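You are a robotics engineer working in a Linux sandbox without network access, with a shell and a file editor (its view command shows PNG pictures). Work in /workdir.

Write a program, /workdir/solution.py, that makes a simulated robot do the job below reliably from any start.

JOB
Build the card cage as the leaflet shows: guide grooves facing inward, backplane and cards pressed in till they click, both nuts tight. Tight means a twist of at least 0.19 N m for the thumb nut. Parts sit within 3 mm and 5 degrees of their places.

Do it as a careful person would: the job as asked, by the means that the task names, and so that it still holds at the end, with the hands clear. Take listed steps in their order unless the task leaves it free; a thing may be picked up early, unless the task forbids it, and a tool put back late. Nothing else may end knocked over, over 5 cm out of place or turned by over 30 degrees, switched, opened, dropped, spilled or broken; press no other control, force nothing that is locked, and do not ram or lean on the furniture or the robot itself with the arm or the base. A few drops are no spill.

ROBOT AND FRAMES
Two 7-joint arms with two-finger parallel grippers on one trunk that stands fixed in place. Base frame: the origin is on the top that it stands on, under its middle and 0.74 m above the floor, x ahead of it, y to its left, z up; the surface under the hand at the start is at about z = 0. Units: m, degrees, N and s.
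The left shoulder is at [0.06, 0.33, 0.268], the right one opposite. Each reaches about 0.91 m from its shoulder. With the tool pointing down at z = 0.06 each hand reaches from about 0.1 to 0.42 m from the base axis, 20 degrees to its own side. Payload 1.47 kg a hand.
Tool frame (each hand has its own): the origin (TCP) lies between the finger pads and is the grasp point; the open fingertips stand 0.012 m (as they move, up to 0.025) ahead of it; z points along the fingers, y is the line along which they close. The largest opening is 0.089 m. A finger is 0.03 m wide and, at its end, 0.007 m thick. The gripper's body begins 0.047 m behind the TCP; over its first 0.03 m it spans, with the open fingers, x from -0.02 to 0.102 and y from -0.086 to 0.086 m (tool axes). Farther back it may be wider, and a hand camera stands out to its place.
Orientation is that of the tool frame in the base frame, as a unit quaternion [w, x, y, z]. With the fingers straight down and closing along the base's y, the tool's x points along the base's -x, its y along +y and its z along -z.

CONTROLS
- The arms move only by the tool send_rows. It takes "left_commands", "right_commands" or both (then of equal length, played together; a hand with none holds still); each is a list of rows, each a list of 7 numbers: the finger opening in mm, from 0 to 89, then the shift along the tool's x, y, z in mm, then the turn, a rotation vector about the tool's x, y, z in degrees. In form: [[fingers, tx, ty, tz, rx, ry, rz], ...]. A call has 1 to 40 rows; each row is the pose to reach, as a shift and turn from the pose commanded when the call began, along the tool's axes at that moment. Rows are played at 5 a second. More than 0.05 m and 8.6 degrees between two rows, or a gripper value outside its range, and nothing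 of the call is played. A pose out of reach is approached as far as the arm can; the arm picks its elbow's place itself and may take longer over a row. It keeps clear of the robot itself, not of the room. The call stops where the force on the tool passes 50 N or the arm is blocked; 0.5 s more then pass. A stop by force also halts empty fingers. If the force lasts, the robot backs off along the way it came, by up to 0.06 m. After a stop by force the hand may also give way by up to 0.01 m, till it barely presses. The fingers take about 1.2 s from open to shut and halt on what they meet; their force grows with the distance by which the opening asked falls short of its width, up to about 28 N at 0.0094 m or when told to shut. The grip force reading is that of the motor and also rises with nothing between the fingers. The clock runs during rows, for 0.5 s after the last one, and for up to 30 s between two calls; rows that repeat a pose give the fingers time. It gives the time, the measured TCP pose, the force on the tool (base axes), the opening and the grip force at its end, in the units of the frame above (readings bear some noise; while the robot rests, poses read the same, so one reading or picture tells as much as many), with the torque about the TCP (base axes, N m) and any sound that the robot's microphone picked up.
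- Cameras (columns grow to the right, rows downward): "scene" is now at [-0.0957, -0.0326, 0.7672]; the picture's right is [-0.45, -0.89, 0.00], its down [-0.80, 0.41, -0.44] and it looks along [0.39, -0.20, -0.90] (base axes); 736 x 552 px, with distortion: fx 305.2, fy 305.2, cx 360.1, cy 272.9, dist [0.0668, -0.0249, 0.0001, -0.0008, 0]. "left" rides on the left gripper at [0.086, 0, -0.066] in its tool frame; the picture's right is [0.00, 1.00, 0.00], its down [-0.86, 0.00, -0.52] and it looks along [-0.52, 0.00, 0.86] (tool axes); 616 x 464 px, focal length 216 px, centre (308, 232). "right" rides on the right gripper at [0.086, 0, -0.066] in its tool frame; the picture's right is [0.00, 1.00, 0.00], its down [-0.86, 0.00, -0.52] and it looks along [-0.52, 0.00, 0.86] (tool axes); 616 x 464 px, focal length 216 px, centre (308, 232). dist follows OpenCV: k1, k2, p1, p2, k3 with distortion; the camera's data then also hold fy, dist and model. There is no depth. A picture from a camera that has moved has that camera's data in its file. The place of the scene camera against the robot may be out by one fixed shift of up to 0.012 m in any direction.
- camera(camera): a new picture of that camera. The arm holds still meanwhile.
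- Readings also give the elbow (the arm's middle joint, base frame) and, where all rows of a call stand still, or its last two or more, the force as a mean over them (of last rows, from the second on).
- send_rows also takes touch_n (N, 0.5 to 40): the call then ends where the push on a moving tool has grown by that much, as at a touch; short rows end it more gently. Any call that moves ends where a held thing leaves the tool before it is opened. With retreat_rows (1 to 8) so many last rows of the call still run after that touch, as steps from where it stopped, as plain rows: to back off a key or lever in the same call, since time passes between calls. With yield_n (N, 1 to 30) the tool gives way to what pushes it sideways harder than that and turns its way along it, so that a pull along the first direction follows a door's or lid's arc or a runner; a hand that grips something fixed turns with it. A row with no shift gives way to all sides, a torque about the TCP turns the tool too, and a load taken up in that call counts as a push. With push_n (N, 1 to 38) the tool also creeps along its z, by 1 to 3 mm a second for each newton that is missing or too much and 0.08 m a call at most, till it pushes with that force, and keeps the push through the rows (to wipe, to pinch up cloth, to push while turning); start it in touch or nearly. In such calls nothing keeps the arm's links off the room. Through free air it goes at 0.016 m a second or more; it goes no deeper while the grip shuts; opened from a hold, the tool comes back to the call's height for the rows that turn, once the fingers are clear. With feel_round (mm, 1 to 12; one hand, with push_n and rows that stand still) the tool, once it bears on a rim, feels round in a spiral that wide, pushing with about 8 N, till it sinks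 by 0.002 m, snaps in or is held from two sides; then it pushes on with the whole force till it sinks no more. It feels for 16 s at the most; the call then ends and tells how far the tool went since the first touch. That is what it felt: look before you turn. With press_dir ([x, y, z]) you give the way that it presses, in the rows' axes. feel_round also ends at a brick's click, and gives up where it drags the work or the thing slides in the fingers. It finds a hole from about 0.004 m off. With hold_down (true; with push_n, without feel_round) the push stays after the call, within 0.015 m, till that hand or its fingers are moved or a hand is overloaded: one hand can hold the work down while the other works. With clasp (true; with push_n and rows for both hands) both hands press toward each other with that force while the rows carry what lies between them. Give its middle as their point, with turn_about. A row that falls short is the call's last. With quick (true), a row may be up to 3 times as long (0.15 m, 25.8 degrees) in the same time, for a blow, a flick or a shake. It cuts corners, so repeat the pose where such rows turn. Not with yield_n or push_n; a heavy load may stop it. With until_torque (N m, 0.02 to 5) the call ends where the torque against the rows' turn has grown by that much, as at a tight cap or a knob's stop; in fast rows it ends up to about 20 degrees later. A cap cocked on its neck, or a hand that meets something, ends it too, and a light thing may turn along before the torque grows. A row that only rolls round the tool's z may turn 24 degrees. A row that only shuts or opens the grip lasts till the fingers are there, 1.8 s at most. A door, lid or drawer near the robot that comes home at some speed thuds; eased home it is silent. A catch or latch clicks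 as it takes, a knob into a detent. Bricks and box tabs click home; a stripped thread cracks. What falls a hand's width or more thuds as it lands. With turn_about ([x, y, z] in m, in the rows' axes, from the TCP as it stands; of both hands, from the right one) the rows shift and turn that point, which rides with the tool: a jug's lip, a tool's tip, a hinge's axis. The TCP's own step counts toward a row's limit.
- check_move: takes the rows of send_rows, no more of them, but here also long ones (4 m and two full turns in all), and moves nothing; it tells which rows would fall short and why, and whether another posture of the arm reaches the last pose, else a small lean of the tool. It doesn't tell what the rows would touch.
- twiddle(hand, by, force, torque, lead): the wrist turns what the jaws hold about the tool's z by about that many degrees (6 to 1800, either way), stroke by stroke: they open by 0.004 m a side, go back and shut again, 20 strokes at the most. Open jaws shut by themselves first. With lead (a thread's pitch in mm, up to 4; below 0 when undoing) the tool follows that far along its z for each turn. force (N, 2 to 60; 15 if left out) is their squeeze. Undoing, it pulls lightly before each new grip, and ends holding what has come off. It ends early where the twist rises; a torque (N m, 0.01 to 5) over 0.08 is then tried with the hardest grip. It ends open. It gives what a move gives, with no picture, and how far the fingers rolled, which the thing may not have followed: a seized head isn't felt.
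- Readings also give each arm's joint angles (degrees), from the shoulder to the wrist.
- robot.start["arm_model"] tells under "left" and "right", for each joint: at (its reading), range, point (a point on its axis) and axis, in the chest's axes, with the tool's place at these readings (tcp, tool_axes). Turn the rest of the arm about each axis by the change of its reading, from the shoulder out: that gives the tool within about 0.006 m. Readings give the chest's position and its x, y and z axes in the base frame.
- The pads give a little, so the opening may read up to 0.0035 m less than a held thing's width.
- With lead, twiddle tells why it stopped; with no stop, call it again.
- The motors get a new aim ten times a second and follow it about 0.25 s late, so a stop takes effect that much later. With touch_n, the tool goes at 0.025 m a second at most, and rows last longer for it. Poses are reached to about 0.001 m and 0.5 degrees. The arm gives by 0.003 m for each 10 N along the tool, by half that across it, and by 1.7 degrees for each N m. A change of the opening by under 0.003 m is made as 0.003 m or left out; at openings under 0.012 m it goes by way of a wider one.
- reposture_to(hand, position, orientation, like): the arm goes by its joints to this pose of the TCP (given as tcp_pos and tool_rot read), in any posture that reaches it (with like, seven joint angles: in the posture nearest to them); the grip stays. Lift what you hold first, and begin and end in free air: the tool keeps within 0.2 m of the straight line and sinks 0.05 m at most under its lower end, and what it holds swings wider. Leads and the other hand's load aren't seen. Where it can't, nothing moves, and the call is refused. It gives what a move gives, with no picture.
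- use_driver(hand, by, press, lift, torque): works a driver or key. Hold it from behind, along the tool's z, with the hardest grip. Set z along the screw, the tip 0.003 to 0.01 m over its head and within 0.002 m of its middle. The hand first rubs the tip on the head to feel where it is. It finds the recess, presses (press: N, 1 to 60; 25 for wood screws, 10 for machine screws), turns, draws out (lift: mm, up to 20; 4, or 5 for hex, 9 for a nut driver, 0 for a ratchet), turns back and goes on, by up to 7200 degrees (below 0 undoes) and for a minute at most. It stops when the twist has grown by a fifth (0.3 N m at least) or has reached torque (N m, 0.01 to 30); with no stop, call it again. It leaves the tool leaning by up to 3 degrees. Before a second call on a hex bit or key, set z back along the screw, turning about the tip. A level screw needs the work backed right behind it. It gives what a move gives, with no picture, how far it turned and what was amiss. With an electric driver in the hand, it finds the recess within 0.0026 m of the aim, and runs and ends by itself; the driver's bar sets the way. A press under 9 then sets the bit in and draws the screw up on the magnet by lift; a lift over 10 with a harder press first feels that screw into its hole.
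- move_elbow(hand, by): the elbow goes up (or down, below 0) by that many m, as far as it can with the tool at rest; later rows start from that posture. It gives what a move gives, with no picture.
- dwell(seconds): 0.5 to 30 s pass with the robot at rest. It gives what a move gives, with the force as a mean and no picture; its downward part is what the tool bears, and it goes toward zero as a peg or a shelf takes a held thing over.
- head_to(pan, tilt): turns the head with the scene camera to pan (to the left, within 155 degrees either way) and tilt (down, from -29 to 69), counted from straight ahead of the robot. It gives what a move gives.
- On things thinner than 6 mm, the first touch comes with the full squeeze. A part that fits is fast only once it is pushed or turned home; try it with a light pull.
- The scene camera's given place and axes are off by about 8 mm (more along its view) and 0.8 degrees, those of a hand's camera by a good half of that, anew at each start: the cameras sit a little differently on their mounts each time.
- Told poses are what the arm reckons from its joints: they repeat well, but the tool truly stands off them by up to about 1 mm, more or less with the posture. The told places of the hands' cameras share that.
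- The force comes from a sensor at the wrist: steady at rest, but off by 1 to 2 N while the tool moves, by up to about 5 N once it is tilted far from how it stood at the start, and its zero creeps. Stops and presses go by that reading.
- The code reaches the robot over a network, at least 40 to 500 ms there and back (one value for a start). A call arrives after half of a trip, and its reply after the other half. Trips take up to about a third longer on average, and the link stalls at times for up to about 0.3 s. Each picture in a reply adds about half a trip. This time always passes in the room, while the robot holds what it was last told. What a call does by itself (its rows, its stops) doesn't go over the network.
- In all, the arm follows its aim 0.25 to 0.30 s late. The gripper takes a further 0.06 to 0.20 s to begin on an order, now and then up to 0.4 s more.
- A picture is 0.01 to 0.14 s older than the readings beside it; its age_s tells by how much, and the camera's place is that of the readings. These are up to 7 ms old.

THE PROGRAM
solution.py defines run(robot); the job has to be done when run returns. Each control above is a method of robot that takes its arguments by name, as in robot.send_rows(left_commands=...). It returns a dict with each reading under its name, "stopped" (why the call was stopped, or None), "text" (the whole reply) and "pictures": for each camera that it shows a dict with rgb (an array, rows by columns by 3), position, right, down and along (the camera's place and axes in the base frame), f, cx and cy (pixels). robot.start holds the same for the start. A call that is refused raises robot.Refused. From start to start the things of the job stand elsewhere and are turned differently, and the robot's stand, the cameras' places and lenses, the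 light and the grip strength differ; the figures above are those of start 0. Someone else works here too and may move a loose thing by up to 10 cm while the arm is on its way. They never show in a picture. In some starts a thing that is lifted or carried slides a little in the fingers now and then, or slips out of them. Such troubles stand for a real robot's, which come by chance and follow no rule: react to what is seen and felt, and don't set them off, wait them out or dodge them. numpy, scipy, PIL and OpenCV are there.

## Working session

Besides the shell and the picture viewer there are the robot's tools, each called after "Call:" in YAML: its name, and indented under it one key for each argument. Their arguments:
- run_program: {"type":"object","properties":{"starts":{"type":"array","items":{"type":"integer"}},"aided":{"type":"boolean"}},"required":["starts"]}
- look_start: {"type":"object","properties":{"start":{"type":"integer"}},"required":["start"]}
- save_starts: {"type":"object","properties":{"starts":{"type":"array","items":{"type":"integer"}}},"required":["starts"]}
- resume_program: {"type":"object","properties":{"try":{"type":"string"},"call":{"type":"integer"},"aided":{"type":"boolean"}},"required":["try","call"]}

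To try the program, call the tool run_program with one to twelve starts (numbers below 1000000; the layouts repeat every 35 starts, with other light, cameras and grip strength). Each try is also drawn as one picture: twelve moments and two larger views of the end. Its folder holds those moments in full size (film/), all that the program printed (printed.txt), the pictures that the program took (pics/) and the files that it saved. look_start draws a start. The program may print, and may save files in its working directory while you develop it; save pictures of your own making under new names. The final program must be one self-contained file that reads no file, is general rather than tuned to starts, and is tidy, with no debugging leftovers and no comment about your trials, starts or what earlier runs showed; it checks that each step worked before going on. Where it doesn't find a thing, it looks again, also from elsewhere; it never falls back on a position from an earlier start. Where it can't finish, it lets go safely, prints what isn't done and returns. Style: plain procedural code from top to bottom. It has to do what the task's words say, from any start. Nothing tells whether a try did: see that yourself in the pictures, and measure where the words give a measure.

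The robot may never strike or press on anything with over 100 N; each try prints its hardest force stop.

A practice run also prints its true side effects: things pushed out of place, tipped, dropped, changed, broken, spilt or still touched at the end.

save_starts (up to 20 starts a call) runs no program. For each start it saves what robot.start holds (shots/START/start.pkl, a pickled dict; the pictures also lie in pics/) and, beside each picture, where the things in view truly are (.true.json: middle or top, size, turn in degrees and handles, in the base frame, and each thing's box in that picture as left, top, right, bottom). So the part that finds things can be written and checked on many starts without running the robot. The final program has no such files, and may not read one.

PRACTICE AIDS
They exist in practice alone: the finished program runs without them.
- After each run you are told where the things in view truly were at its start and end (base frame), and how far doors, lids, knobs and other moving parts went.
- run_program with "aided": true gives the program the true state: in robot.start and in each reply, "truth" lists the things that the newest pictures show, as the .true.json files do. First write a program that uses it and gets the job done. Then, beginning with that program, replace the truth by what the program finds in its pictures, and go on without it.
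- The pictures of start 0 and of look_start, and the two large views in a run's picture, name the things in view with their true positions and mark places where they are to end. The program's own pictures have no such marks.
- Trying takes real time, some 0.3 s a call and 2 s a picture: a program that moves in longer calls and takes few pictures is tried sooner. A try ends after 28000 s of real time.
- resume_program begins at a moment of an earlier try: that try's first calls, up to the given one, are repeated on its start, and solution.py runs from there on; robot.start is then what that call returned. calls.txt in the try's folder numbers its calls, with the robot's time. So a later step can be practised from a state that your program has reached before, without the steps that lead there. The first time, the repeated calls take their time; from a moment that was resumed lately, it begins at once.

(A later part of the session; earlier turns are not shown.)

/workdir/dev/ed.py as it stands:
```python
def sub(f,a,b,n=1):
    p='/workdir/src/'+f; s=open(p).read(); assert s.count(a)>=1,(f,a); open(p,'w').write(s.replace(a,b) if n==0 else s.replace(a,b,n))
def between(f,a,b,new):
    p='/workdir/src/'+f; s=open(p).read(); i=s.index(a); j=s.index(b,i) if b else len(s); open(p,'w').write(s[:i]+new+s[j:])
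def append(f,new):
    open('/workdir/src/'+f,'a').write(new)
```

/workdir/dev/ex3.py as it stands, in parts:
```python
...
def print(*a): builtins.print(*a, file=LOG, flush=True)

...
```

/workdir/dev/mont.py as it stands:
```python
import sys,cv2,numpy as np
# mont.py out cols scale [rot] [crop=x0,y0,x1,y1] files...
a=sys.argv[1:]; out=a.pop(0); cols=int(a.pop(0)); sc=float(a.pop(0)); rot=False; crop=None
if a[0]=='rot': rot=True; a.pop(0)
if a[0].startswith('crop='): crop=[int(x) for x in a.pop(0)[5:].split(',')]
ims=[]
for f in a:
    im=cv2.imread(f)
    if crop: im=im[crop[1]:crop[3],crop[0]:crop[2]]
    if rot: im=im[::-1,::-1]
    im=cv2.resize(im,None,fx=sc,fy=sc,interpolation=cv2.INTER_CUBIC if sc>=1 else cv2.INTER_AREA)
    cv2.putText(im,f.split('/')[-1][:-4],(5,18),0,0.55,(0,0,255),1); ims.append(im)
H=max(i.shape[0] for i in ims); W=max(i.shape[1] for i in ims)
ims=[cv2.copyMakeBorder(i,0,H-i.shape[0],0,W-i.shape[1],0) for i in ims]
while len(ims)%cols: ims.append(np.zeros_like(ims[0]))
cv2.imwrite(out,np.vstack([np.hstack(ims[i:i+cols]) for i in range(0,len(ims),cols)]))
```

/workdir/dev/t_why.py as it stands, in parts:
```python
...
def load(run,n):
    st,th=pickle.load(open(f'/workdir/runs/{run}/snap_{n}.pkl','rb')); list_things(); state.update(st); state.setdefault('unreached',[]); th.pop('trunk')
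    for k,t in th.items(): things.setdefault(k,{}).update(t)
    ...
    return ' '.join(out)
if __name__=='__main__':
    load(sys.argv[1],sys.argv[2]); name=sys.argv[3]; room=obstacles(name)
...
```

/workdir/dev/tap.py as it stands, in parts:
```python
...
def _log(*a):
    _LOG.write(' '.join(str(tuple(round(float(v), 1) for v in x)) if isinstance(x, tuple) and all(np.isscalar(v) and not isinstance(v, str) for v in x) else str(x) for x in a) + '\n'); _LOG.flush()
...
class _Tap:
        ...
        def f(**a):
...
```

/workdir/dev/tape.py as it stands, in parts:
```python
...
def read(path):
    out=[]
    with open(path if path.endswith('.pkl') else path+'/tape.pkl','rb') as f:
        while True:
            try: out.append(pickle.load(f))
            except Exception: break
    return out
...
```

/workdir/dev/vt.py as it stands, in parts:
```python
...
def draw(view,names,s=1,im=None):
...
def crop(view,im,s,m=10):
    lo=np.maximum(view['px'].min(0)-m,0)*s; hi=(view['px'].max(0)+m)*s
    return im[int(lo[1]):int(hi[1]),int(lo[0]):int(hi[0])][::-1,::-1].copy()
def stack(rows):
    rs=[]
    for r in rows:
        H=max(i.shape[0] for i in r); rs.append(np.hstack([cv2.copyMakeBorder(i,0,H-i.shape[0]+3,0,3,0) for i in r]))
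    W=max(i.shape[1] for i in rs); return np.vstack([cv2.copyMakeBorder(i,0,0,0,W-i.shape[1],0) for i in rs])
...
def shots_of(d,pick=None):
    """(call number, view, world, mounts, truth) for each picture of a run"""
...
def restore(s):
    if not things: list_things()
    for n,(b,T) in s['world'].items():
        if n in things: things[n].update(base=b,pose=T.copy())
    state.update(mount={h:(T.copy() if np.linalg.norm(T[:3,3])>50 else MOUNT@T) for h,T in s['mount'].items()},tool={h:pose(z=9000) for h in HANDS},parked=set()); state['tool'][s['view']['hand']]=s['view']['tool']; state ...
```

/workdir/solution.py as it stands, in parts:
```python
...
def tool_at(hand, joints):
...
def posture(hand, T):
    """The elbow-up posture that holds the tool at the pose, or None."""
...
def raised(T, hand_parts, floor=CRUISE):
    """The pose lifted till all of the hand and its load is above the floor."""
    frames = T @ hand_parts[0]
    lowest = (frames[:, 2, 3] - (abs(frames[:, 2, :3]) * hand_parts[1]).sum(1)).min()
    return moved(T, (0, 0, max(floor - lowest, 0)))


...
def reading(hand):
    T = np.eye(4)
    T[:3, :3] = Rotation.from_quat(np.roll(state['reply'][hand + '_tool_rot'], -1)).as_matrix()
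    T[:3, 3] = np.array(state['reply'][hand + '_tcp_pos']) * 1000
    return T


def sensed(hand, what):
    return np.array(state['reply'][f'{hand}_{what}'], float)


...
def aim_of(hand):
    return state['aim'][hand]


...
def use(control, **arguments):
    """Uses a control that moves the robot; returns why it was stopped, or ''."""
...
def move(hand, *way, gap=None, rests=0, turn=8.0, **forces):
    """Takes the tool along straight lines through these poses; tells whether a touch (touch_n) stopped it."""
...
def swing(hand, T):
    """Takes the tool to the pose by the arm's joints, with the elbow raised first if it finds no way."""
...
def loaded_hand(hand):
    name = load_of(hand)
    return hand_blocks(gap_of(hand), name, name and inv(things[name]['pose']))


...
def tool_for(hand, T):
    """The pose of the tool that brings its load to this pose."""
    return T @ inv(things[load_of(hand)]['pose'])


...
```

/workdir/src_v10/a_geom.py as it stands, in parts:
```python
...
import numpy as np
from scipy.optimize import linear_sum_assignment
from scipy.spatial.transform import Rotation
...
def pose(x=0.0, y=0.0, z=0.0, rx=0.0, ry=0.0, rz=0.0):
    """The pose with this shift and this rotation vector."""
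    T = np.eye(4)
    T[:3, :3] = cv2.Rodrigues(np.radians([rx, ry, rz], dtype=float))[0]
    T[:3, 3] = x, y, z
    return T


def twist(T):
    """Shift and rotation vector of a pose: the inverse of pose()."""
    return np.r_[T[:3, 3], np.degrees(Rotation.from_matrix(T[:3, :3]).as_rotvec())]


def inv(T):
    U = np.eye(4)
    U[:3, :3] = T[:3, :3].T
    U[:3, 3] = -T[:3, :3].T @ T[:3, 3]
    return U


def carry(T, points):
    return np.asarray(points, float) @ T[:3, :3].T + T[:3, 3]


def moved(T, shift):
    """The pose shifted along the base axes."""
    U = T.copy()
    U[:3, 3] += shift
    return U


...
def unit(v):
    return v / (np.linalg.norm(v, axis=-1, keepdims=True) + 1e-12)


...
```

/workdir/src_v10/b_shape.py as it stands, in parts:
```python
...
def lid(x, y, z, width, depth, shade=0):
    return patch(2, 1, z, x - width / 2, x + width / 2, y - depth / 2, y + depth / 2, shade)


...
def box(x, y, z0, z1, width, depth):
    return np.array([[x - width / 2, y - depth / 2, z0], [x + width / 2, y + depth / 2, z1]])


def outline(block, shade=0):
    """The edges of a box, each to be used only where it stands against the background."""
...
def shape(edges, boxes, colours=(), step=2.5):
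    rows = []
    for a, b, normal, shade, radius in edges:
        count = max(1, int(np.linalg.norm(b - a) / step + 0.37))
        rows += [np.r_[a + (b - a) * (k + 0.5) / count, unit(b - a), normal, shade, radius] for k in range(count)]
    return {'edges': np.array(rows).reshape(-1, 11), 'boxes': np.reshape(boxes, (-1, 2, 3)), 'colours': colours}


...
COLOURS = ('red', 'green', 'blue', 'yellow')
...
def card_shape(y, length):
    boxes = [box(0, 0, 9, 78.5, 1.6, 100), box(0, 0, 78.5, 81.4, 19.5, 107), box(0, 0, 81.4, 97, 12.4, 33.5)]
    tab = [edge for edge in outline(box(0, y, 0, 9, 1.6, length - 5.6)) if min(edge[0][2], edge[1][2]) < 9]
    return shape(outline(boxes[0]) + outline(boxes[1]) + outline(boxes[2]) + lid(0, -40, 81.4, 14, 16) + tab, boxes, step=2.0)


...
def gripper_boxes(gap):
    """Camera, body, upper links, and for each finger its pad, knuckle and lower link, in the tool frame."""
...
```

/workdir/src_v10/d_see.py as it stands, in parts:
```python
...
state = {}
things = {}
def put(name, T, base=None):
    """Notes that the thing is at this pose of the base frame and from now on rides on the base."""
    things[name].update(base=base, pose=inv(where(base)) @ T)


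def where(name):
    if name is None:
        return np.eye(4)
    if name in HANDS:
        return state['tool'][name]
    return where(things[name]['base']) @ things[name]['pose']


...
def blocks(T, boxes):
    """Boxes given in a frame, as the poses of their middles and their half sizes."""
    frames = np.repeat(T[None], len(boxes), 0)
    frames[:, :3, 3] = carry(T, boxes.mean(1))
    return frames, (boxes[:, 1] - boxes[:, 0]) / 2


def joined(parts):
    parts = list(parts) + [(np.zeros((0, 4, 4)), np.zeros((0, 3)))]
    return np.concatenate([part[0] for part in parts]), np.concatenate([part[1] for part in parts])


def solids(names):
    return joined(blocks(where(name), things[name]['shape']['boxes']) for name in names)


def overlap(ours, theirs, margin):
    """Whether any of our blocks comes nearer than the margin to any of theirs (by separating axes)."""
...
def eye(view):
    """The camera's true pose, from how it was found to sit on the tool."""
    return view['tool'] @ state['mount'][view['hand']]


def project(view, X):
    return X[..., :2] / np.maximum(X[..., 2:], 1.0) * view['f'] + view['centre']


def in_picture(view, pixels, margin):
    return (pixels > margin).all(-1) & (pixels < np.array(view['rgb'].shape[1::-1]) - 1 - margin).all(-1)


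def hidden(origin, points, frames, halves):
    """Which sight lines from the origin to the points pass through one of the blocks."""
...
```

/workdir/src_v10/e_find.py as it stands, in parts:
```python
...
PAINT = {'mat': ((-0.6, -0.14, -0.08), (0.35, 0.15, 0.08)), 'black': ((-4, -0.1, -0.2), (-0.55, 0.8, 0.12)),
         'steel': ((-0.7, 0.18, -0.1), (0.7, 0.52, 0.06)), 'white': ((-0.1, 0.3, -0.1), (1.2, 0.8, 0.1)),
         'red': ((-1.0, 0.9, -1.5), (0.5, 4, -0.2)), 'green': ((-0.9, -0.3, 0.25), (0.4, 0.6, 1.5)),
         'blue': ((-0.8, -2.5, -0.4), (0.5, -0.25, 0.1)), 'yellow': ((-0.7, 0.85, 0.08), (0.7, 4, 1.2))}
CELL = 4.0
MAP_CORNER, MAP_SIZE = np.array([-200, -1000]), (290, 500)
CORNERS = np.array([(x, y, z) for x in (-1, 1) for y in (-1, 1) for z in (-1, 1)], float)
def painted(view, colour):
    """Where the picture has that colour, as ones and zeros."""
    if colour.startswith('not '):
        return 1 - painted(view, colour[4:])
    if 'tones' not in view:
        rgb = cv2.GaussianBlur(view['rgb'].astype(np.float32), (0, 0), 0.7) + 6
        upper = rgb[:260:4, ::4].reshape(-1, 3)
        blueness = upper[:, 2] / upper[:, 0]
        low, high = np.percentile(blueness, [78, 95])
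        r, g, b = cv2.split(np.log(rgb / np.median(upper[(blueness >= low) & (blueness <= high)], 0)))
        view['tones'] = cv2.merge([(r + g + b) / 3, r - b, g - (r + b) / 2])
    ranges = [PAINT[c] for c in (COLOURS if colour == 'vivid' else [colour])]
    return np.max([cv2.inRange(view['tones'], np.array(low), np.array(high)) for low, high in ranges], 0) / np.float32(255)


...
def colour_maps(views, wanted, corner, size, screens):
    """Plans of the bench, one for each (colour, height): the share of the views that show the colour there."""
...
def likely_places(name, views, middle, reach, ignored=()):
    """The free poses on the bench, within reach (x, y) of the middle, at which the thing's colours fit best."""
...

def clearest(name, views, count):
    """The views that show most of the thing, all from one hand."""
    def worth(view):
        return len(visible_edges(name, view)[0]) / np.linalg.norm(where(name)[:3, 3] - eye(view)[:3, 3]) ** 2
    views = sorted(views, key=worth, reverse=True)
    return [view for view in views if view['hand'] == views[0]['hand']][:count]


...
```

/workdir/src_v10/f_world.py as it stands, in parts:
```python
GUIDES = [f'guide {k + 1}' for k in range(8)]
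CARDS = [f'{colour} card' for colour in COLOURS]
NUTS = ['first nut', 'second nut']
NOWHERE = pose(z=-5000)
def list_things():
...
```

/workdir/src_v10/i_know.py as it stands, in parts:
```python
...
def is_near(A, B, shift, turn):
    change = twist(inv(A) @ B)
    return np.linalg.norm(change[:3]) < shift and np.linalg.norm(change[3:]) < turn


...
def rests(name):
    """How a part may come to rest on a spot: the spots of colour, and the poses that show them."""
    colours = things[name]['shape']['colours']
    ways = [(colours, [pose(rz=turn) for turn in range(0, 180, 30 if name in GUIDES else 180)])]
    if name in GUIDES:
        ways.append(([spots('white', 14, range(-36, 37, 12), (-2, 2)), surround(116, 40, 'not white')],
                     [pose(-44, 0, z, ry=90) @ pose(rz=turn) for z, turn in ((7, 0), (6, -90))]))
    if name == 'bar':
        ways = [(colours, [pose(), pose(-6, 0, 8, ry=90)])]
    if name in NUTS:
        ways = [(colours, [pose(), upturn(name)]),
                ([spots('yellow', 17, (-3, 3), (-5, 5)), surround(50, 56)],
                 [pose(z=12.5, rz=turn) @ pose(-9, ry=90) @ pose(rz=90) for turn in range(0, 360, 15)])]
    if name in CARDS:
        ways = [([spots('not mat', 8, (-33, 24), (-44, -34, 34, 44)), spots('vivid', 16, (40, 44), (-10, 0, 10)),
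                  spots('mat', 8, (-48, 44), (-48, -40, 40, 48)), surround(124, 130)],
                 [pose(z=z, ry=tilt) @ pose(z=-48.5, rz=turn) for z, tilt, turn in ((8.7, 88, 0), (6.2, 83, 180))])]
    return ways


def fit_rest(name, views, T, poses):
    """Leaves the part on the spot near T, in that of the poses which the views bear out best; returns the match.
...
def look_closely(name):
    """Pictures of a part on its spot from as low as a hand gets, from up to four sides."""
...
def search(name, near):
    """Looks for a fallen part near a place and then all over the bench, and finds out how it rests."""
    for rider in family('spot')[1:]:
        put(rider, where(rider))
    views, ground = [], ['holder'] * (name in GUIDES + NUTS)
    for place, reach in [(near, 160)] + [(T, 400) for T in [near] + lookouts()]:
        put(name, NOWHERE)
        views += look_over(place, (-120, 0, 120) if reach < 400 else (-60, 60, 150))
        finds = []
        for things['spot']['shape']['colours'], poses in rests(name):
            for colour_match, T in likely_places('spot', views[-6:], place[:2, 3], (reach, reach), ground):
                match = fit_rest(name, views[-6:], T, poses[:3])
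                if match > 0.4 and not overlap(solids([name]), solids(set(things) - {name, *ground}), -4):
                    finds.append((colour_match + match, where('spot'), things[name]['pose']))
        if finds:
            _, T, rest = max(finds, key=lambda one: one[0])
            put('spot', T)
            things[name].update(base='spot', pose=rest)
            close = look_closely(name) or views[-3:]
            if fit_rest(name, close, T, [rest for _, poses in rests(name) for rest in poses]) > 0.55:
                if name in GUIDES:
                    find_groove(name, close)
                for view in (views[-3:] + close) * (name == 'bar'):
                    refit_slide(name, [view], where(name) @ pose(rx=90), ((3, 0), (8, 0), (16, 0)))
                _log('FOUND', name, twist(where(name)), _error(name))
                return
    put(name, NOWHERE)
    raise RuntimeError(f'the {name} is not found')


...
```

View /tmp/m1.png

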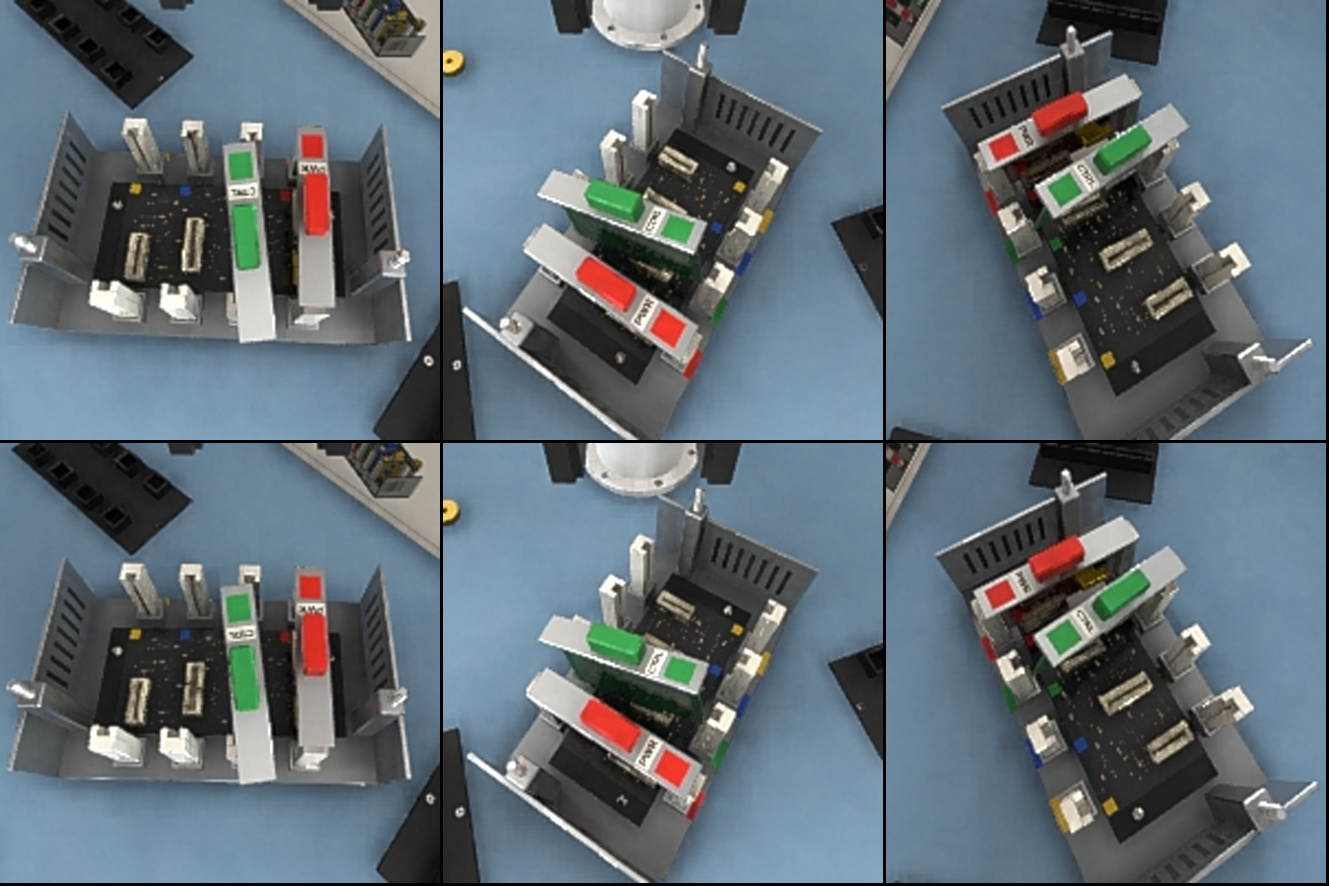

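```bash
cd /workdir && python3 dev/mont.py /tmp/m2.png 3 0.72 rot runs/035_start91/pics/{286,288,290,292,294,297,299,301,303}_left.png; cat runs/035_start91/pics/292_left.json | head -30; cat dev/tape.py
```

```text
{"position": [0.4486, 0.2484, 0.3944], "right": [-0.2059, -0.9785, -0.0008], "down": [-0.8372, 0.1758, 0.5178], "along": [-0.5066, 0.1072, -0.8555], "f": 216.1, "cx": 308.0, "cy": 232.0, "age_s": 0.039}import pickle,cv2,numpy as np,glob,sys
sys.path.insert(0,'/workdir')
np.set_printoptions(precision=2,suppress=True,linewidth=200)
def read(path):
    out=[]
    with open(path if path.endswith('.pkl') else path+'/tape.pkl','rb') as f:
        while True:
            try: out.append(pickle.load(f))
            except Exception: break
    return out
def pic_of(r,h):
    p=dict(r['pictures'][h]); p['rgb']=cv2.imdecode(p['png'],1); return p
def src(*names,g=None):
    for n in names: exec(compile(open(glob.glob(f'/workdir/src/{n}_*.py')[0]).read(),n,'exec'),g)
```

View /tmp/m2.png

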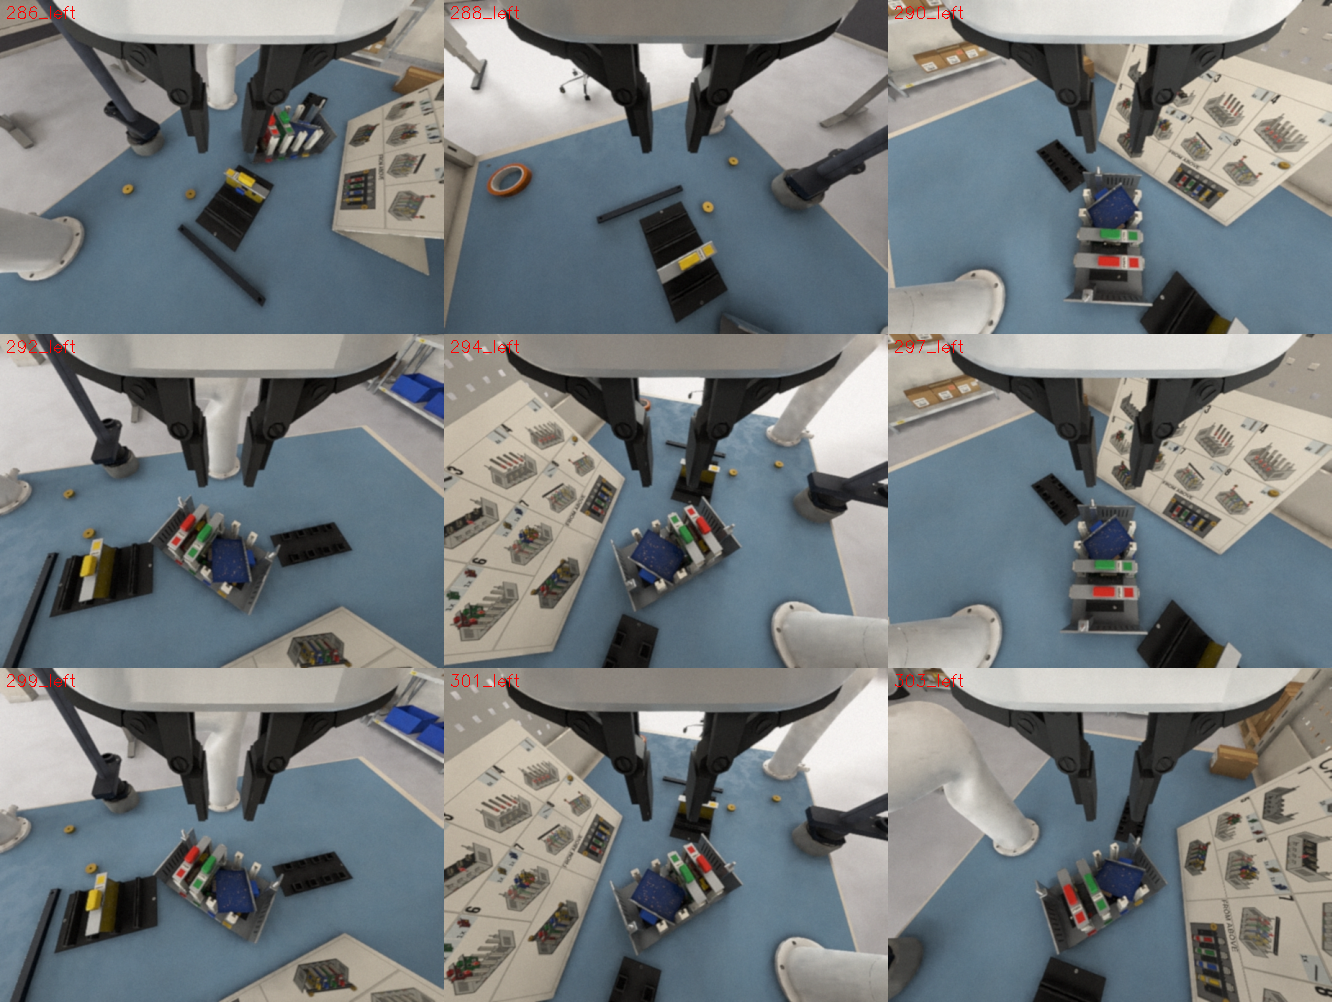

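```bash
cd /workdir && cp -r src src_v11 && cat > /tmp/v2.py <<'EOF'
import sys; sys.path.insert(0,'/workdir/dev')
from vt import *
for run in ('039_start115','039_start117','039_start119','038_start107','038_start110','038_start113'):
    S=shots_of('/workdir/runs/'+run,lambda k,r:k<36)
    W=S[-1]
    st,th=pickle.load(open(sorted(glob.glob(f'/workdir/runs/{run}/snap_*.pkl'),key=lambda f:int(f.split('_')[-1][:-4]))[0],'rb'))
    list_things(); state.update(st)
    for k,t in th.items(): things[k].update(t)
    out={}
    for s in S:
        v=s['view']; painted(v,'mat')
        for name in CARDS:
            for side in (1,-1):
                P=carry(where(name),[(side*1.2,y,z) for y in range(-40,41,8) for z in range(35,72,6)])
                o=eye(v)[:3,3]; n=where(name)[:3,0]*side
                ok=(unit(o-P)@n>0.25)&~hidden(o,P,*joined([solids(things),blocks(v['tool'],gripper_boxes(89))]))
                X=carry(inv(eye(v)),P); px=project(v,X); ok&=in_picture(v,px,3)&(X[:,2]>20)&(np.linalg.norm(X,axis=1)<520)
                i,j=np.rint(px[ok]).astype(int).T
                out.setdefault(name,[]).append(v['tones'][j,i])
    for n,a in out.items():
        a=np.concatenate(a)
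        if len(a)>10: print(run,n,len(a),*np.percentile(a,[15,50,85],axis=0).T)
EOF
python3 /tmp/v2.py; sed -n 24,70p src/a_geom.py
```

```text
def twist(T):
    """Shift and rotation vector of a pose: the inverse of pose()."""
    return np.r_[T[:3, 3], np.degrees(Rotation.from_matrix(T[:3, :3]).as_rotvec())]


def inv(T):
    U = np.eye(4)
    U[:3, :3] = T[:3, :3].T
    U[:3, 3] = -T[:3, :3].T @ T[:3, 3]
    return U


def carry(T, points):
    return np.asarray(points, float) @ T[:3, :3].T + T[:3, 3]


def moved(T, shift):
    """The pose shifted along the base axes."""
    U = T.copy()
    U[:3, 3] += shift
    return U


def wrap(angle):
    return (angle + 180.0) % 360.0 - 180.0


def yaw_of(T):
    return np.degrees(np.arctan2(T[1, 0] - T[0, 1], T[0, 0] + T[1, 1]))


def flat(T):
    """The level pose on the bench right under this one."""
    return pose(*T[:2, 3], 0, rz=yaw_of(T))


def unit(v):
    return v / (np.linalg.norm(v, axis=-1, keepdims=True) + 1e-12)


def downward(x, y, z, heading, lean=0.0):
    """Tool pointing down, its camera looking toward the heading; lean swings the fingers toward it."""
    return pose(x, y, z, rz=heading) @ pose(ry=180.0 - lean)
```

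```bash
cd /workdir && sed -i 's/^    W=S\[-1\]/    print(run,len(S))/; s/        if len(a)>10: print(run,n,len(a),\*np.percentile(a,\[15,50,85\],axis=0).T)/        print(run,n,len(a),*(np.percentile(a,[15,50,85],axis=0).T if len(a) else []))/' /tmp/v2.py && python3 /tmp/v2.py 2>&1 | head -40
```

```text
039_start115 12
039_start115 red card 0
039_start115 green card 0
039_start115 blue card 0
039_start115 yellow card 0
039_start117 12
039_start117 red card 0
039_start117 green card 0
039_start117 blue card 0
039_start117 yellow card 0
039_start119 12
039_start119 red card 0
039_start119 green card 0
039_start119 blue card 0
039_start119 yellow card 0
038_start107 12
038_start107 red card 0
038_start107 green card 0
038_start107 blue card 0
038_start107 yellow card 0
038_start110 12
038_start110 red card 0
038_start110 green card 0
038_start110 blue card 0
038_start110 yellow card 0
038_start113 12
038_start113 red card 0
038_start113 green card 0
038_start113 blue card 0
038_start113 yellow card 0
```

```bash
cd /workdir && sed -i 's/gripper_boxes(89))/gripper_boxes(89)[1:])/' /tmp/v2.py && python3 /tmp/v2.py 2>&1 | head -40
```

```text
039_start115 12
039_start115 red card 154 [-2.06 -1.89 -1.1 ] [0.84 1.42 1.61] [-0.61 -0.36 -0.04]
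039_start115 green card 291 [-1.3  -1.12 -1.04] [-0.19 -0.12  0.05] [0.41 0.51 0.61]
039_start115 blue card 187 [-1.99 -1.85 -1.49] [-0.8  -0.5   0.02] [-0.3  -0.2  -0.14]
039_start115 yellow card 142 [-1.66 -1.48 -0.97] [0.63 1.28 1.74] [0.11 0.31 0.55]
039_start117 12
039_start117 red card 131 [-2.06 -1.83 -0.96] [0.81 1.48 1.85] [-0.64 -0.33  0.12]
039_start117 green card 305 [-1.47 -1.22 -0.9 ] [-0.24 -0.05  0.2 ] [0.25 0.55 0.81]
039_start117 blue card 99 [-1.83 -1.51 -0.5 ] [-0.69 -0.04  0.57] [-0.53 -0.22 -0.1 ]
039_start117 yellow card 200 [-1.61 -1.43 -0.88] [0.69 1.32 1.74] [0.12 0.42 0.57]
039_start119 12
039_start119 red card 338 [-2.07 -1.76 -0.98] [0.41 1.17 1.51] [-0.63 -0.4  -0.08]
039_start119 green card 97 [-2.14 -1.64 -0.56] [-0.08  0.42  0.72] [0.09 0.53 0.88]
039_start119 blue card 479 [-1.89 -0.83 -0.45] [-0.96 -0.55 -0.03] [-0.2  -0.13 -0.06]
039_start119 yellow card 225 [-1.77 -1.41 -0.9 ] [0.74 1.31 1.91] [0.01 0.22 0.49]
038_start107 12
038_start107 red card 0
038_start107 green card 27 [-1.29 -1.19 -0.5 ] [-0.2  -0.14  0.2 ] [0.05 0.5  0.56]
038_start107 blue card 0
038_start107 yellow card 0
038_start110 12
038_start110 red card 334 [-2.12 -1.79 -1.01] [0.41 1.14 1.55] [-0.67 -0.4  -0.07]
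038_start110 green card 92 [-2.29 -1.76 -1.14] [-0.11  0.36  0.63] [0.09 0.56 0.9 ]
038_start110 blue card 475 [-1.82 -0.9  -0.47] [-0.98 -0.5   0.12] [-0.2  -0.13 -0.06]
038_start110 yellow card 226 [-1.78 -1.41 -0.83] [0.67 1.18 1.91] [-0.01  0.17  0.49]
038_start113 12
038_start113 red card 2 [-1.8  -1.55 -1.3 ] [0.97 1.34 1.72] [-0.32 -0.16 -0.  ]
038_start113 green card 191 [-1.17 -0.99 -0.89] [-0.14  0.24  0.32] [0.25 0.37 0.55]
038_start113 blue card 0
038_start113 yellow card 55 [-1.6  -1.37 -0.63] [0.54 1.2  1.94] [0.09 0.37 0.61]
```

```bash
cd /workdir && cat > /tmp/e3.py <<'EOF'
import sys; sys.path.insert(0,'dev')
from ed import *
sub('a_geom.py', "from scipy.optimize import", "from scipy.ndimage import map_coordinates\nfrom scipy.optimize import")
sub('e_find.py', """    ranges = [PAINT[c] for c in (COLOURS if colour == 'vivid' else [colour])]
""", """    ranges = [PAINT[c] for c in (COLOURS if colour == 'vivid' else [colour])]
""")
sub('e_find.py', """CELL = 4.0
""", """PAINT.update({f'{colour} card': ((-2.4, *PAINT[colour][0][1:]), PAINT[colour][1]) for colour in COLOURS})
CELL = 4.0
""")
sub('e_find.py', '''def clearest(name, views, count):
''', '''def colour_room(name, views, corner):
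    """For the cells (x, y, z) of the room beyond a corner, how surely they show the part's colour and are not taken."""
    colour = 'white' if name in GUIDES else 'yellow' if name in NUTS else name if name in CARDS else 'black'
    room = colour_maps(views, [(colour, k * CELL) for k in range(45)], corner[:2], (81, 81),
                       solids(guide for guide in GUIDES if guide != name and name in GUIDES)).T
    cells = np.argwhere(room > 0.1)
    for frame, half in zip(*solids(other for other in things if other != name)):
        room[tuple(cells[(abs(carry(inv(frame), corner + CELL * cells)) < half + 2).all(1)].T)] = 0
    return room


def heaped_places(name, views, middle, rests):
    """Spots near the middle, at any height and slant, on which the part would rest where the views show its colour."""
    def score(guesses):
        turns = Rotation.from_euler('xyz', guesses[:, 3:], degrees=True).as_matrix()
        cells = ((points - points.mean(0)) @ turns.transpose(0, 2, 1) + guesses[:, None, :3] - corner) / CELL
        return map_coordinates(room, cells.T, order=1).mean(0) - 0.001 * np.hypot(*guesses[:, 3:5].T)

    chance, corner, places = state['chance'], np.r_[middle - 40 * CELL, 0], []
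    room = colour_room(name, views, corner)
    seeds = corner + CELL * np.argwhere(room >= 0.7 * room.max())
    body = np.concatenate([chance.uniform(*block, (24, 3)) for block in things[name]['shape']['boxes'][::2]])
    for rest in rests:
        points = carry(rest, body)
        guesses = np.c_[chance.choice(seeds, 8000), np.zeros((8000, 3))] + chance.normal(size=(8000, 6)) * (15, 15, 15, 20, 20, 999)
        guesses = guesses[score(guesses).argsort()[-150:]]
        for step in np.geomspace(8, 1, 14):
            tries = guesses + step * chance.normal(size=(20, 150, 6)) * np.linspace(0, 1, 20)[:, None, None]
            guesses = tries[score(tries.reshape(-1, 6)).reshape(20, 150).argmax(0), np.arange(150)]
        for match, (x, y, z, rx, ry, rz) in zip(score(guesses), guesses):
            places.append((match, pose(x, y, z, rz=rz) @ pose(ry=ry) @ pose(rx=rx) @ pose(*-points.mean(0)), [rest]))
    distinct = []
    for place in sorted(places, key=lambda place: -place[0]):
        if place[0] > 0.35 and not any(is_near(place[1] @ place[2][0], T @ rest, 10, 12) for _, T, (rest,) in distinct):
            distinct.append(place)
    return distinct[:10]


def clearest(name, views, count):
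''')
EOF
python3 /tmp/e3.py; cat > dev/t_heap.py <<'EOF'
import sys; sys.path.insert(0,'/workdir/dev')
from vt import *
def setup(run,lo,hi,name):
    S=shots_of('/workdir/runs/'+run,lambda k,r:lo<=k<=hi)
    snaps=sorted(glob.glob(f'/workdir/runs/{run}/snap_*.pkl'),key=lambda f:int(f.split('_')[-1][:-4]))
    st,th=pickle.load(open([f for f in snaps if int(f.split('_')[-1][:-4])<lo][-1],'rb')); list_things(); state.update(st)
    for k,t in th.items(): things[k].update(t)
    restore(S[-1]); put(name,NOWHERE)
    return S
if __name__=='__main__':
    run,lo,hi,name=sys.argv[1],int(sys.argv[2]),int(sys.argv[3]),sys.argv[4]
    S=setup(run,lo,hi,name); views=[s['view'] for s in S]; print(len(views))
    t=time.time(); P=heaped_places(name,views,views[0]['tool'][:2,3],[pose()]+rests(name)[-1][1][:2]); print(time.time()-t)
    R=[]
    for m,T,poses in P:
        e=fit_rest(name,views,T,poses); print(round(m,2),twist(T@poses[0]),'->',round(e,2),twist(where(name)),carry(where(name),(0,0,48.5))); R.append((m+e,where(name)))
    print(time.time()-t)
    put(name,max(R,key=lambda r:r[0])[1])
    cv2.imwrite('/tmp/h.png',stack([[crop(v,draw(v,[name],3),3,25) for v in views[:3]],[crop(v,draw(v,[name],3),3,25) for v in views[3:6]]]))
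EOF
python3 dev/t_heap.py 039_start118 241 252 'green card'
```

```text
6
2.63132381439209
0.65 [326.75 241.03  38.75 -15.49 -18.21 137.91] -> 0.71 [323.09 238.24  31.73 -12.39 -12.82 136.77] [312.54 233.38  78.81]
0.65 [342.47 262.94  42.8  -23.29 -42.15 136.85] -> 0.41 [342.72 258.06  35.14 -21.15 -33.14 128.16] [321.7  244.12  76.57]
0.64 [317.2  229.07  34.75 -11.04  -6.31 139.52] -> 0.71 [323.08 238.14  31.7  -12.42 -12.72 136.76] [312.54 233.34  78.79]
0.62 [329.75 236.91  32.45   9.05 -14.61 -41.8 ] -> 0.64 [322.84 238.34  32.3   10.25  -9.56 -42.11] [312.5  233.34  79.42]
0.62 [309.84 215.59  28.96  -8.77   6.52 143.33] -> 0.44 [308.79 221.87  31.3   -6.27   3.57 139.25] [305.77 225.47  79.57]
0.61 [328.46 267.91  44.7   -7.33 -40.21 129.83] -> 0.32 [326.73 265.37  36.54  -1.86 -24.45 136.26] [319.93 251.06  82.38]
0.61 [314.49 254.86  41.11  -1.08 -25.47 133.22] -> 0.58 [315.65 247.57  31.59  -3.07 -18.28 137.86] [309.61 237.18  78.58]
0.61 [341.9  260.51  49.62  27.81 -16.68 -40.89] -> 0.36 [343.93 256.28  43.57  25.15 -16.58 -46.45] [324.   243.41  85.87]
0.61 [318.92 220.67  28.8  -14.42  -0.25 131.11] -> 0.51 [321.48 227.3   30.52 -15.06  -3.77 137.9 ] [311.45 228.48  77.96]
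0.61 [332.93 254.68  34.32 -17.65 -31.19 143.82] -> 0.5 [334.95 251.14  29.94 -18.21 -25.54 131.59] [317.65 240.5   73.98]
6.10358452796936
```

```bash
cd /workdir && cat > /tmp/e4.py <<'EOF'
import sys; sys.path.insert(0,'dev')
from ed import *
sub('b_shape.py', """    boxes = [box(0, 0, 9, 78.5, 1.6, 100), box(0, 0, 78.5, 81.4, 19.5, 107), box(0, 0, 81.4, 97, 12.4, 33.5)]
""", """    board, cap = box(0, 0, 9, 78.5, 1.6, 100), box(0, 0, 78.5, 81.4, 19.5, 107)
    handle, label = box(0, 0, 81.4, 97, 12.4, 33.5), box(0, -40, 80.4, 81.4, 14, 16)
""")
sub('b_shape.py', """    return shape(outline(boxes[0]) + outline(boxes[1]) + outline(boxes[2]) + lid(0, -40, 81.4, 14, 16) + tab, boxes, step=2.0)
""", """    edges = outline(board) + outline(cap) + outline(handle) + lid(0, -40, 81.4, 14, 16) + tab
    return shape(edges, [board, handle, label, cap], step=2.0)
""")
between('e_find.py', 'def colour_room(', 'def clearest(', '''def colour_room(name, views, corner):
    """For each free cell (x, y, z) of the room beyond a corner, the share of the views that show the part's colour."""
    colour = 'white' if name in GUIDES else 'yellow' if name in NUTS else name if name in CARDS else 'black'
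    twins = solids(guide for guide in GUIDES if guide != name and name in GUIDES)
    room = colour_maps(views, [(colour, k * CELL) for k in range(45)], corner[:2], (81, 81), twins).T
    cells = np.argwhere(room > 0.1)
    for frame, half in zip(*solids(other for other in things if other != name)):
        room[tuple(cells[(abs(carry(inv(frame), corner + CELL * cells)) < half + 2).all(1)].T)] = 0
    return room


def fill_room(room, points):
    """Poses (in cells) that bring these points into well-filled cells, with their matches; level ones are preferred."""
    def matches(guesses):
        turns = Rotation.from_euler('xyz', guesses[:, 3:], degrees=True).as_matrix()
        cells = ((points - points.mean(0)) @ turns.transpose(0, 2, 1) + guesses[:, None, :3]) / CELL
        return map_coordinates(room, cells.T, order=1).mean(0) - 0.001 * np.hypot(*guesses[:, 3:5].T)

    chance = state['chance']
    guesses = chance.normal(size=(8000, 6)) * (15, 15, 15, 20, 20, 999)
    guesses[:, :3] += CELL * chance.choice(np.argwhere(room >= 0.7 * room.max()), 8000)
    guesses = guesses[matches(guesses).argsort()[-150:]]
    for step in np.geomspace(8, 1, 14):
        tries = guesses + chance.normal(size=(20, 150, 6)) * np.linspace(0, step, 20)[:, None, None]
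        guesses = tries[matches(tries.reshape(-1, 6)).reshape(20, 150).argmax(0), np.arange(150)]
    return [(match, pose(x, y, z, rz=rz) @ pose(ry=ry) @ pose(rx=rx) @ pose(*-points.mean(0)))
            for match, (x, y, z, rx, ry, rz) in zip(matches(guesses), guesses)]


def heaped_places(name, views, middle, poses):
    """Spots near the middle, at any height and slant, on which the part in one of the poses has its colour."""
    corner, coloured = np.r_[middle - 40 * CELL, 0], things[name]['shape']['boxes'][:3 if name in CARDS else 1]
    room = colour_room(name, views, corner)
    body = np.concatenate([state['chance'].uniform(*block, (60 // len(coloured), 3)) for block in coloured])
    places = [(match, moved(T, corner), rest) for rest in poses for match, T in fill_room(room, carry(rest, body))]
    distinct = []
    for match, T, rest in sorted(places, key=lambda place: -place[0]):
        if match > 0.35 and not any(is_near(T @ rest, U @ other, 10, 12) for _, U, (other,) in distinct):
            distinct.append((match, T, [rest]))
    return distinct[:10]


''')
between('i_know.py', "        finds = []\n", "                if name in GUIDES:\n", '''        guesses, finds = [], []
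        for things['spot']['shape']['colours'], poses in rests(name):
            guesses += [(*guess, poses[:3]) for guess in likely_places('spot', views[-6:], place[:2, 3], (reach, reach), ground)]
        if place is near and reach == 400:
            guesses += heaped_places(name, views, near[:2, 3], [pose(), *rests(name)[-1][1][:2]])
        for colour_match, T, poses in guesses:
            match = fit_rest(name, views[-6:], T, poses)
            if match > 0.4 and not overlap(solids([name]), solids(set(things) - {name, *ground}), -4):
                finds.append((colour_match + match, where('spot'), things[name]['pose']))
        if finds:
            _, T, rest = max(finds, key=lambda one: one[0])
            put('spot', T)
            things[name].update(base='spot', pose=rest)
            close = look_closely(name) or views[-3:]
            if fit_rest(name, close, T, [rest] + [other for _, poses in rests(name) for other in poses]) > 0.55:
''')
EOF
cat dev/ed.py; python3 /tmp/e4.py; sed -n '/^def search/,/^def locate/p' src/i_know.py; python3 dev/t_heap.py 039_start118 241 252 'green card'
```

```text
def sub(f,a,b,n=1):
    p='/workdir/src/'+f; s=open(p).read(); assert s.count(a)>=1,(f,a); open(p,'w').write(s.replace(a,b) if n==0 else s.replace(a,b,n))
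def between(f,a,b,new):
    p='/workdir/src/'+f; s=open(p).read(); i=s.index(a); j=s.index(b,i) if b else len(s); open(p,'w').write(s[:i]+new+s[j:])
def append(f,new):
    open('/workdir/src/'+f,'a').write(new)
def search(name, near):
    """Looks for a fallen part near a place and then all over the bench, and finds out how it rests."""
    for rider in family('spot')[1:]:
        put(rider, where(rider))
    views, ground = [], ['holder'] * (name in GUIDES + NUTS)
    for place, reach in [(near, 160)] + [(T, 400) for T in [near] + lookouts()]:
        put(name, NOWHERE)
        views += look_over(place, (-120, 0, 120) if reach < 400 else (-60, 60, 150))
        guesses, finds = [], []
        for things['spot']['shape']['colours'], poses in rests(name):
            guesses += [(*guess, poses[:3]) for guess in likely_places('spot', views[-6:], place[:2, 3], (reach, reach), ground)]
        if place is near and reach == 400:
            guesses += heaped_places(name, views, near[:2, 3], [pose(), *rests(name)[-1][1][:2]])
        for colour_match, T, poses in guesses:
            match = fit_rest(name, views[-6:], T, poses)
            if match > 0.4 and not overlap(solids([name]), solids(set(things) - {name, *ground}), -4):
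                finds.append((colour_match + match, where('spot'), things[name]['pose']))
        if finds:
            _, T, rest = max(finds, key=lambda one: one[0])
            put('spot', T)
            things[name].update(base='spot', pose=rest)
            close = look_closely(name) or views[-3:]
            if fit_rest(name, close, T, [rest] + [other for _, poses in rests(name) for other in poses]) > 0.55:
                if name in GUIDES:
                    find_groove(name, close)
                for view in (views[-3:] + close) * (name == 'bar'):
                    refit_slide(name, [view], where(name) @ pose(rx=90), ((3, 0), (8, 0), (16, 0)))
                _log('FOUND', name, twist(where(name)), _error(name))
                return
    put(name, NOWHERE)
    raise RuntimeError(f'the {name} is not found')


def locate(name, places, near):
6
2.702178478240967
0.68 [316.36 227.15  30.87 -10.41  -3.31 139.76] -> 0.7 [322.38 237.49  31.44 -12.06 -11.93 136.91] [312.24 233.08  78.66]
0.67 [326.86 232.43  30.08 -17.33 -10.83 138.91] -> 0.69 [322.97 238.24  31.4  -12.4  -12.85 136.73] [312.41 233.36  78.49]
0.65 [335.75 239.42  32.58 -22.84 -19.11 135.58] -> 0.65 [327.09 237.86  32.68 -15.76 -13.78 135.85] [314.26 233.27  79.23]
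0.64 [301.73 213.55  41.79  -3.13  13.7  138.8 ] -> 0.37 [307.41 217.69  39.67  -4.08   9.11 141.77] [306.83 224.1   87.74]
0.64 [295.84 240.82  34.46   9.81  -7.82 137.23] -> 0.47 [300.9  243.75  34.76   7.41 -10.47 136.88] [302.92 235.6   82.52]
0.63 [300.38 253.06  34.27   9.98 -18.79 136.29] -> 0.56 [310.78 248.47  31.64   1.31 -17.72 138.12] [307.55 237.42  78.75]
0.63 [311.5  209.19  40.6  -12.09  14.32 140.79] -> 0.4 [305.1  216.82  35.56  -4.45   9.66 139.1 ] [304.56 223.72  83.56]
0.63 [314.09 259.01  32.01   0.76 -27.45 135.55] -> 0.58 [314.75 247.93  31.61  -2.2  -18.32 137.89] [309.23 237.31  78.62]
0.62 [346.28 238.64  35.22 -30.89 -21.36 135.43] -> 0.53 [335.06 243.11  31.72 -20.78 -20.12 133.44] [317.69 236.13  76.47]
0.6 [291.36 216.2   47.15   7.06  15.17 138.47] -> 0.43 [295.4  220.18  46.31   4.69  11.62 137.24] [301.01 226.16  94.11]
5.9077489376068115
```

```bash
cd /workdir && cat > dev/drop.py <<'EOF'

# ---- practice only: lets parts go on their way to the cage, to exercise the recovery
_place, _search, _attempt = place, search, attempt
class _Stop(BaseException): pass
def place(hand, name):
    if 'rng' not in _D:
        _D['rng'] = np.random.default_rng(int(abs(where('cage')[:2, 3]).sum() * 1000))
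        _D['todo'] = list(_KINDS[_D['rng'].integers(len(_KINDS))])
        _log('DROPS', _D['todo'])
    if name in _D['todo']:
        _D['todo'].remove(name)
        T = raised(tool_for(hand, where('cage') @ state['way']['seat']), loaded_hand(hand))
        j0, j1 = sensed(hand, 'joint angles'), posture(hand, T)
        s = _D['rng'].uniform(0.5, 1.0)
        length = np.linalg.norm((T - aim_of(hand))[:3, 3])
        at = lambda k: tool_at(hand, j0 + np.clip(s + k * 25 / length, 0, 1) * (j1 - j0))
        swing(hand, at(-3)); start = aim_of(hand); path = [start]
        for k in range(-2, 2):
            c = twist(inv(path[-1]) @ at(k)); c[3:] *= min(1, 8 / (np.linalg.norm(c[3:]) + 1e-6)); c[:3] *= min(1, 40 / (np.linalg.norm(c[:3]) + 1e-6)); path.append(path[-1] @ pose(*c))
        rows = [[0.0 if k < 2 else 50.0, *twist(inv(start) @ U).tolist()] for k, U in enumerate(path[1:])]
        use('send_rows', **{hand + '_commands': rows}); state['aim'][hand] = reading(hand); state['gap'][hand] = 50
        move(hand, rests=4); move(hand, gap=0)
        _log('DROPPED', name, round(s, 2), twist(inv(where('cage')) @ where(name)))
        raise RuntimeError('practice drop')
    _place(hand, name)
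def search(name, near):
    try:
        _search(name, near)
    except RuntimeError as e:
        if 'not found' in str(e): print(e); raise _Stop()
        raise
def attempt(step, name):
    ok = _attempt(step, name)
    if 'todo' in _D and not _D['todo']: print('last drop', ok); raise _Stop()
    return ok
_run2 = run
def run(robot):
    try: _run2(robot)
    except _Stop: pass
EOF
cat > build.py <<'EOF'
"""build.py final | dev [run_folder call] | drop kinds [run_folder call]"""
import sys,glob,re,py_compile
text=''.join(open(f).read() for f in sorted(glob.glob('/workdir/src/[a-z]_*.py')))
a=sys.argv[1:]; mode=a.pop(0)
if mode=='final':
    text=''.join(l for l in text.splitlines(True) if not re.match(r'\s*_(log|snap|skip)\(',l))
else:
    kinds=a.pop(0) if mode=='drop' else None
    text+=f"\n_RESUME = {(a[0], int(a[1])) if a else None}\n"+open('/workdir/dev/tap.py').read()
    if kinds: text+=f"\n_KINDS = {kinds}\n"+open('/workdir/dev/drop.py').read()
open('/workdir/solution.py','w').write(text); py_compile.compile('/workdir/solution.py',doraise=True)
EOF
python3 build.py dev 039_start118 218; grep -n '^22[3-9] ' runs/039_start118/calls.txt
```

```text
223:223 387.5 s send_rows
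224:224 388.9 s send_rows
225:225 391.0 s send_rows
226:226 395.1 s reposture_to
227:227 397.0 s send_rows
228:228 398.7 s send_rows
229:229 400.3 s reposture_to
```

Call:
resume_program:
  try: "039_start118"
  call: 218
  aided: true

```text
start 118: the program ran to its end; ended at 1203 s after 278 calls; force stops 0; side effects: none; picture: runs/040_start118/film.png
truly, at the start (base frame, m): cage chassis middle [0.308, 0.259, 0.064], turned 130.0 degrees; card guide middle [0.349, 0.555, 0.048], turned 90.0 degrees; card guide middle [0.349, 0.515, 0.048], turned 90.0 degrees; card guide middle [0.349, 0.475, 0.048], turned 90.0 degrees; card guide middle [0.349, 0.435, 0.048], turned 90.0 degrees; card guide middle [0.401, 0.555, 0.048], turned -90.0 degrees; card guide middle [0.401, 0.515, 0.048], turned -90.0 degrees; card guide middle [0.401, 0.475, 0.048], turned -90.0 degrees; card guide middle [0.401, 0.435, 0.048], turned -90.0 degrees; hold-down bar middle [0.301, -0.131, 0.006], turned 165.0 degrees; backplane middle [0.091, 0.501, 0.008], turned 84.0 degrees; red card middle [0.345, -0.022, 0.053], turned -90.0 degrees; green card middle [0.345, 0.066, 0.053], turned -90.0 degrees; blue card middle [0.345, -0.066, 0.053], turned -90.0 degrees; yellow card middle [0.345, 0.022, 0.053], turned -90.0 degrees; thumb nut middle [0.315, -0.206, 0.007], turned 23.0 degrees
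truly, at the end (base frame, m): cage chassis middle [0.308, 0.259, 0.064], turned 130.0 degrees; card guide middle [0.229, 0.272, 0.053], turned 130.0 degrees; card guide middle [0.255, 0.241, 0.053], turned 130.0 degrees; card guide middle [0.28, 0.21, 0.053], turned 130.0 degrees; card guide middle [0.306, 0.179, 0.053], turned 130.0 degrees; card guide middle [0.309, 0.338, 0.053], turned -50.0 degrees; card guide middle [0.335, 0.307, 0.053], turned -50.0 degrees; card guide middle [0.36, 0.277, 0.053], turned -49.0 degrees; card guide middle [0.386, 0.246, 0.053], turned -50.0 degrees; hold-down bar middle [0.285, 0.24, 0.109], turned -50.0 degrees; backplane middle [0.308, 0.259, 0.022], turned 129.0 degrees; red card middle [0.346, 0.213, 0.07], turned 130.0 degrees; green card middle [0.32, 0.243, 0.07], turned 130.0 degrees; blue card middle [0.295, 0.274, 0.07], turned 130.0 degrees; yellow card middle [0.27, 0.305, 0.07], turned 130.0 degrees; thumb nut middle [0.351, 0.16, 0.122], turned 47.0 degrees
green card: stopped (left hand): the held thing left the tool; the commanded pose is now the measured one
bar: stopped in row 6 (left hand): the held thing left the tool; the commanded pose is now the measured one
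the cage is built
```

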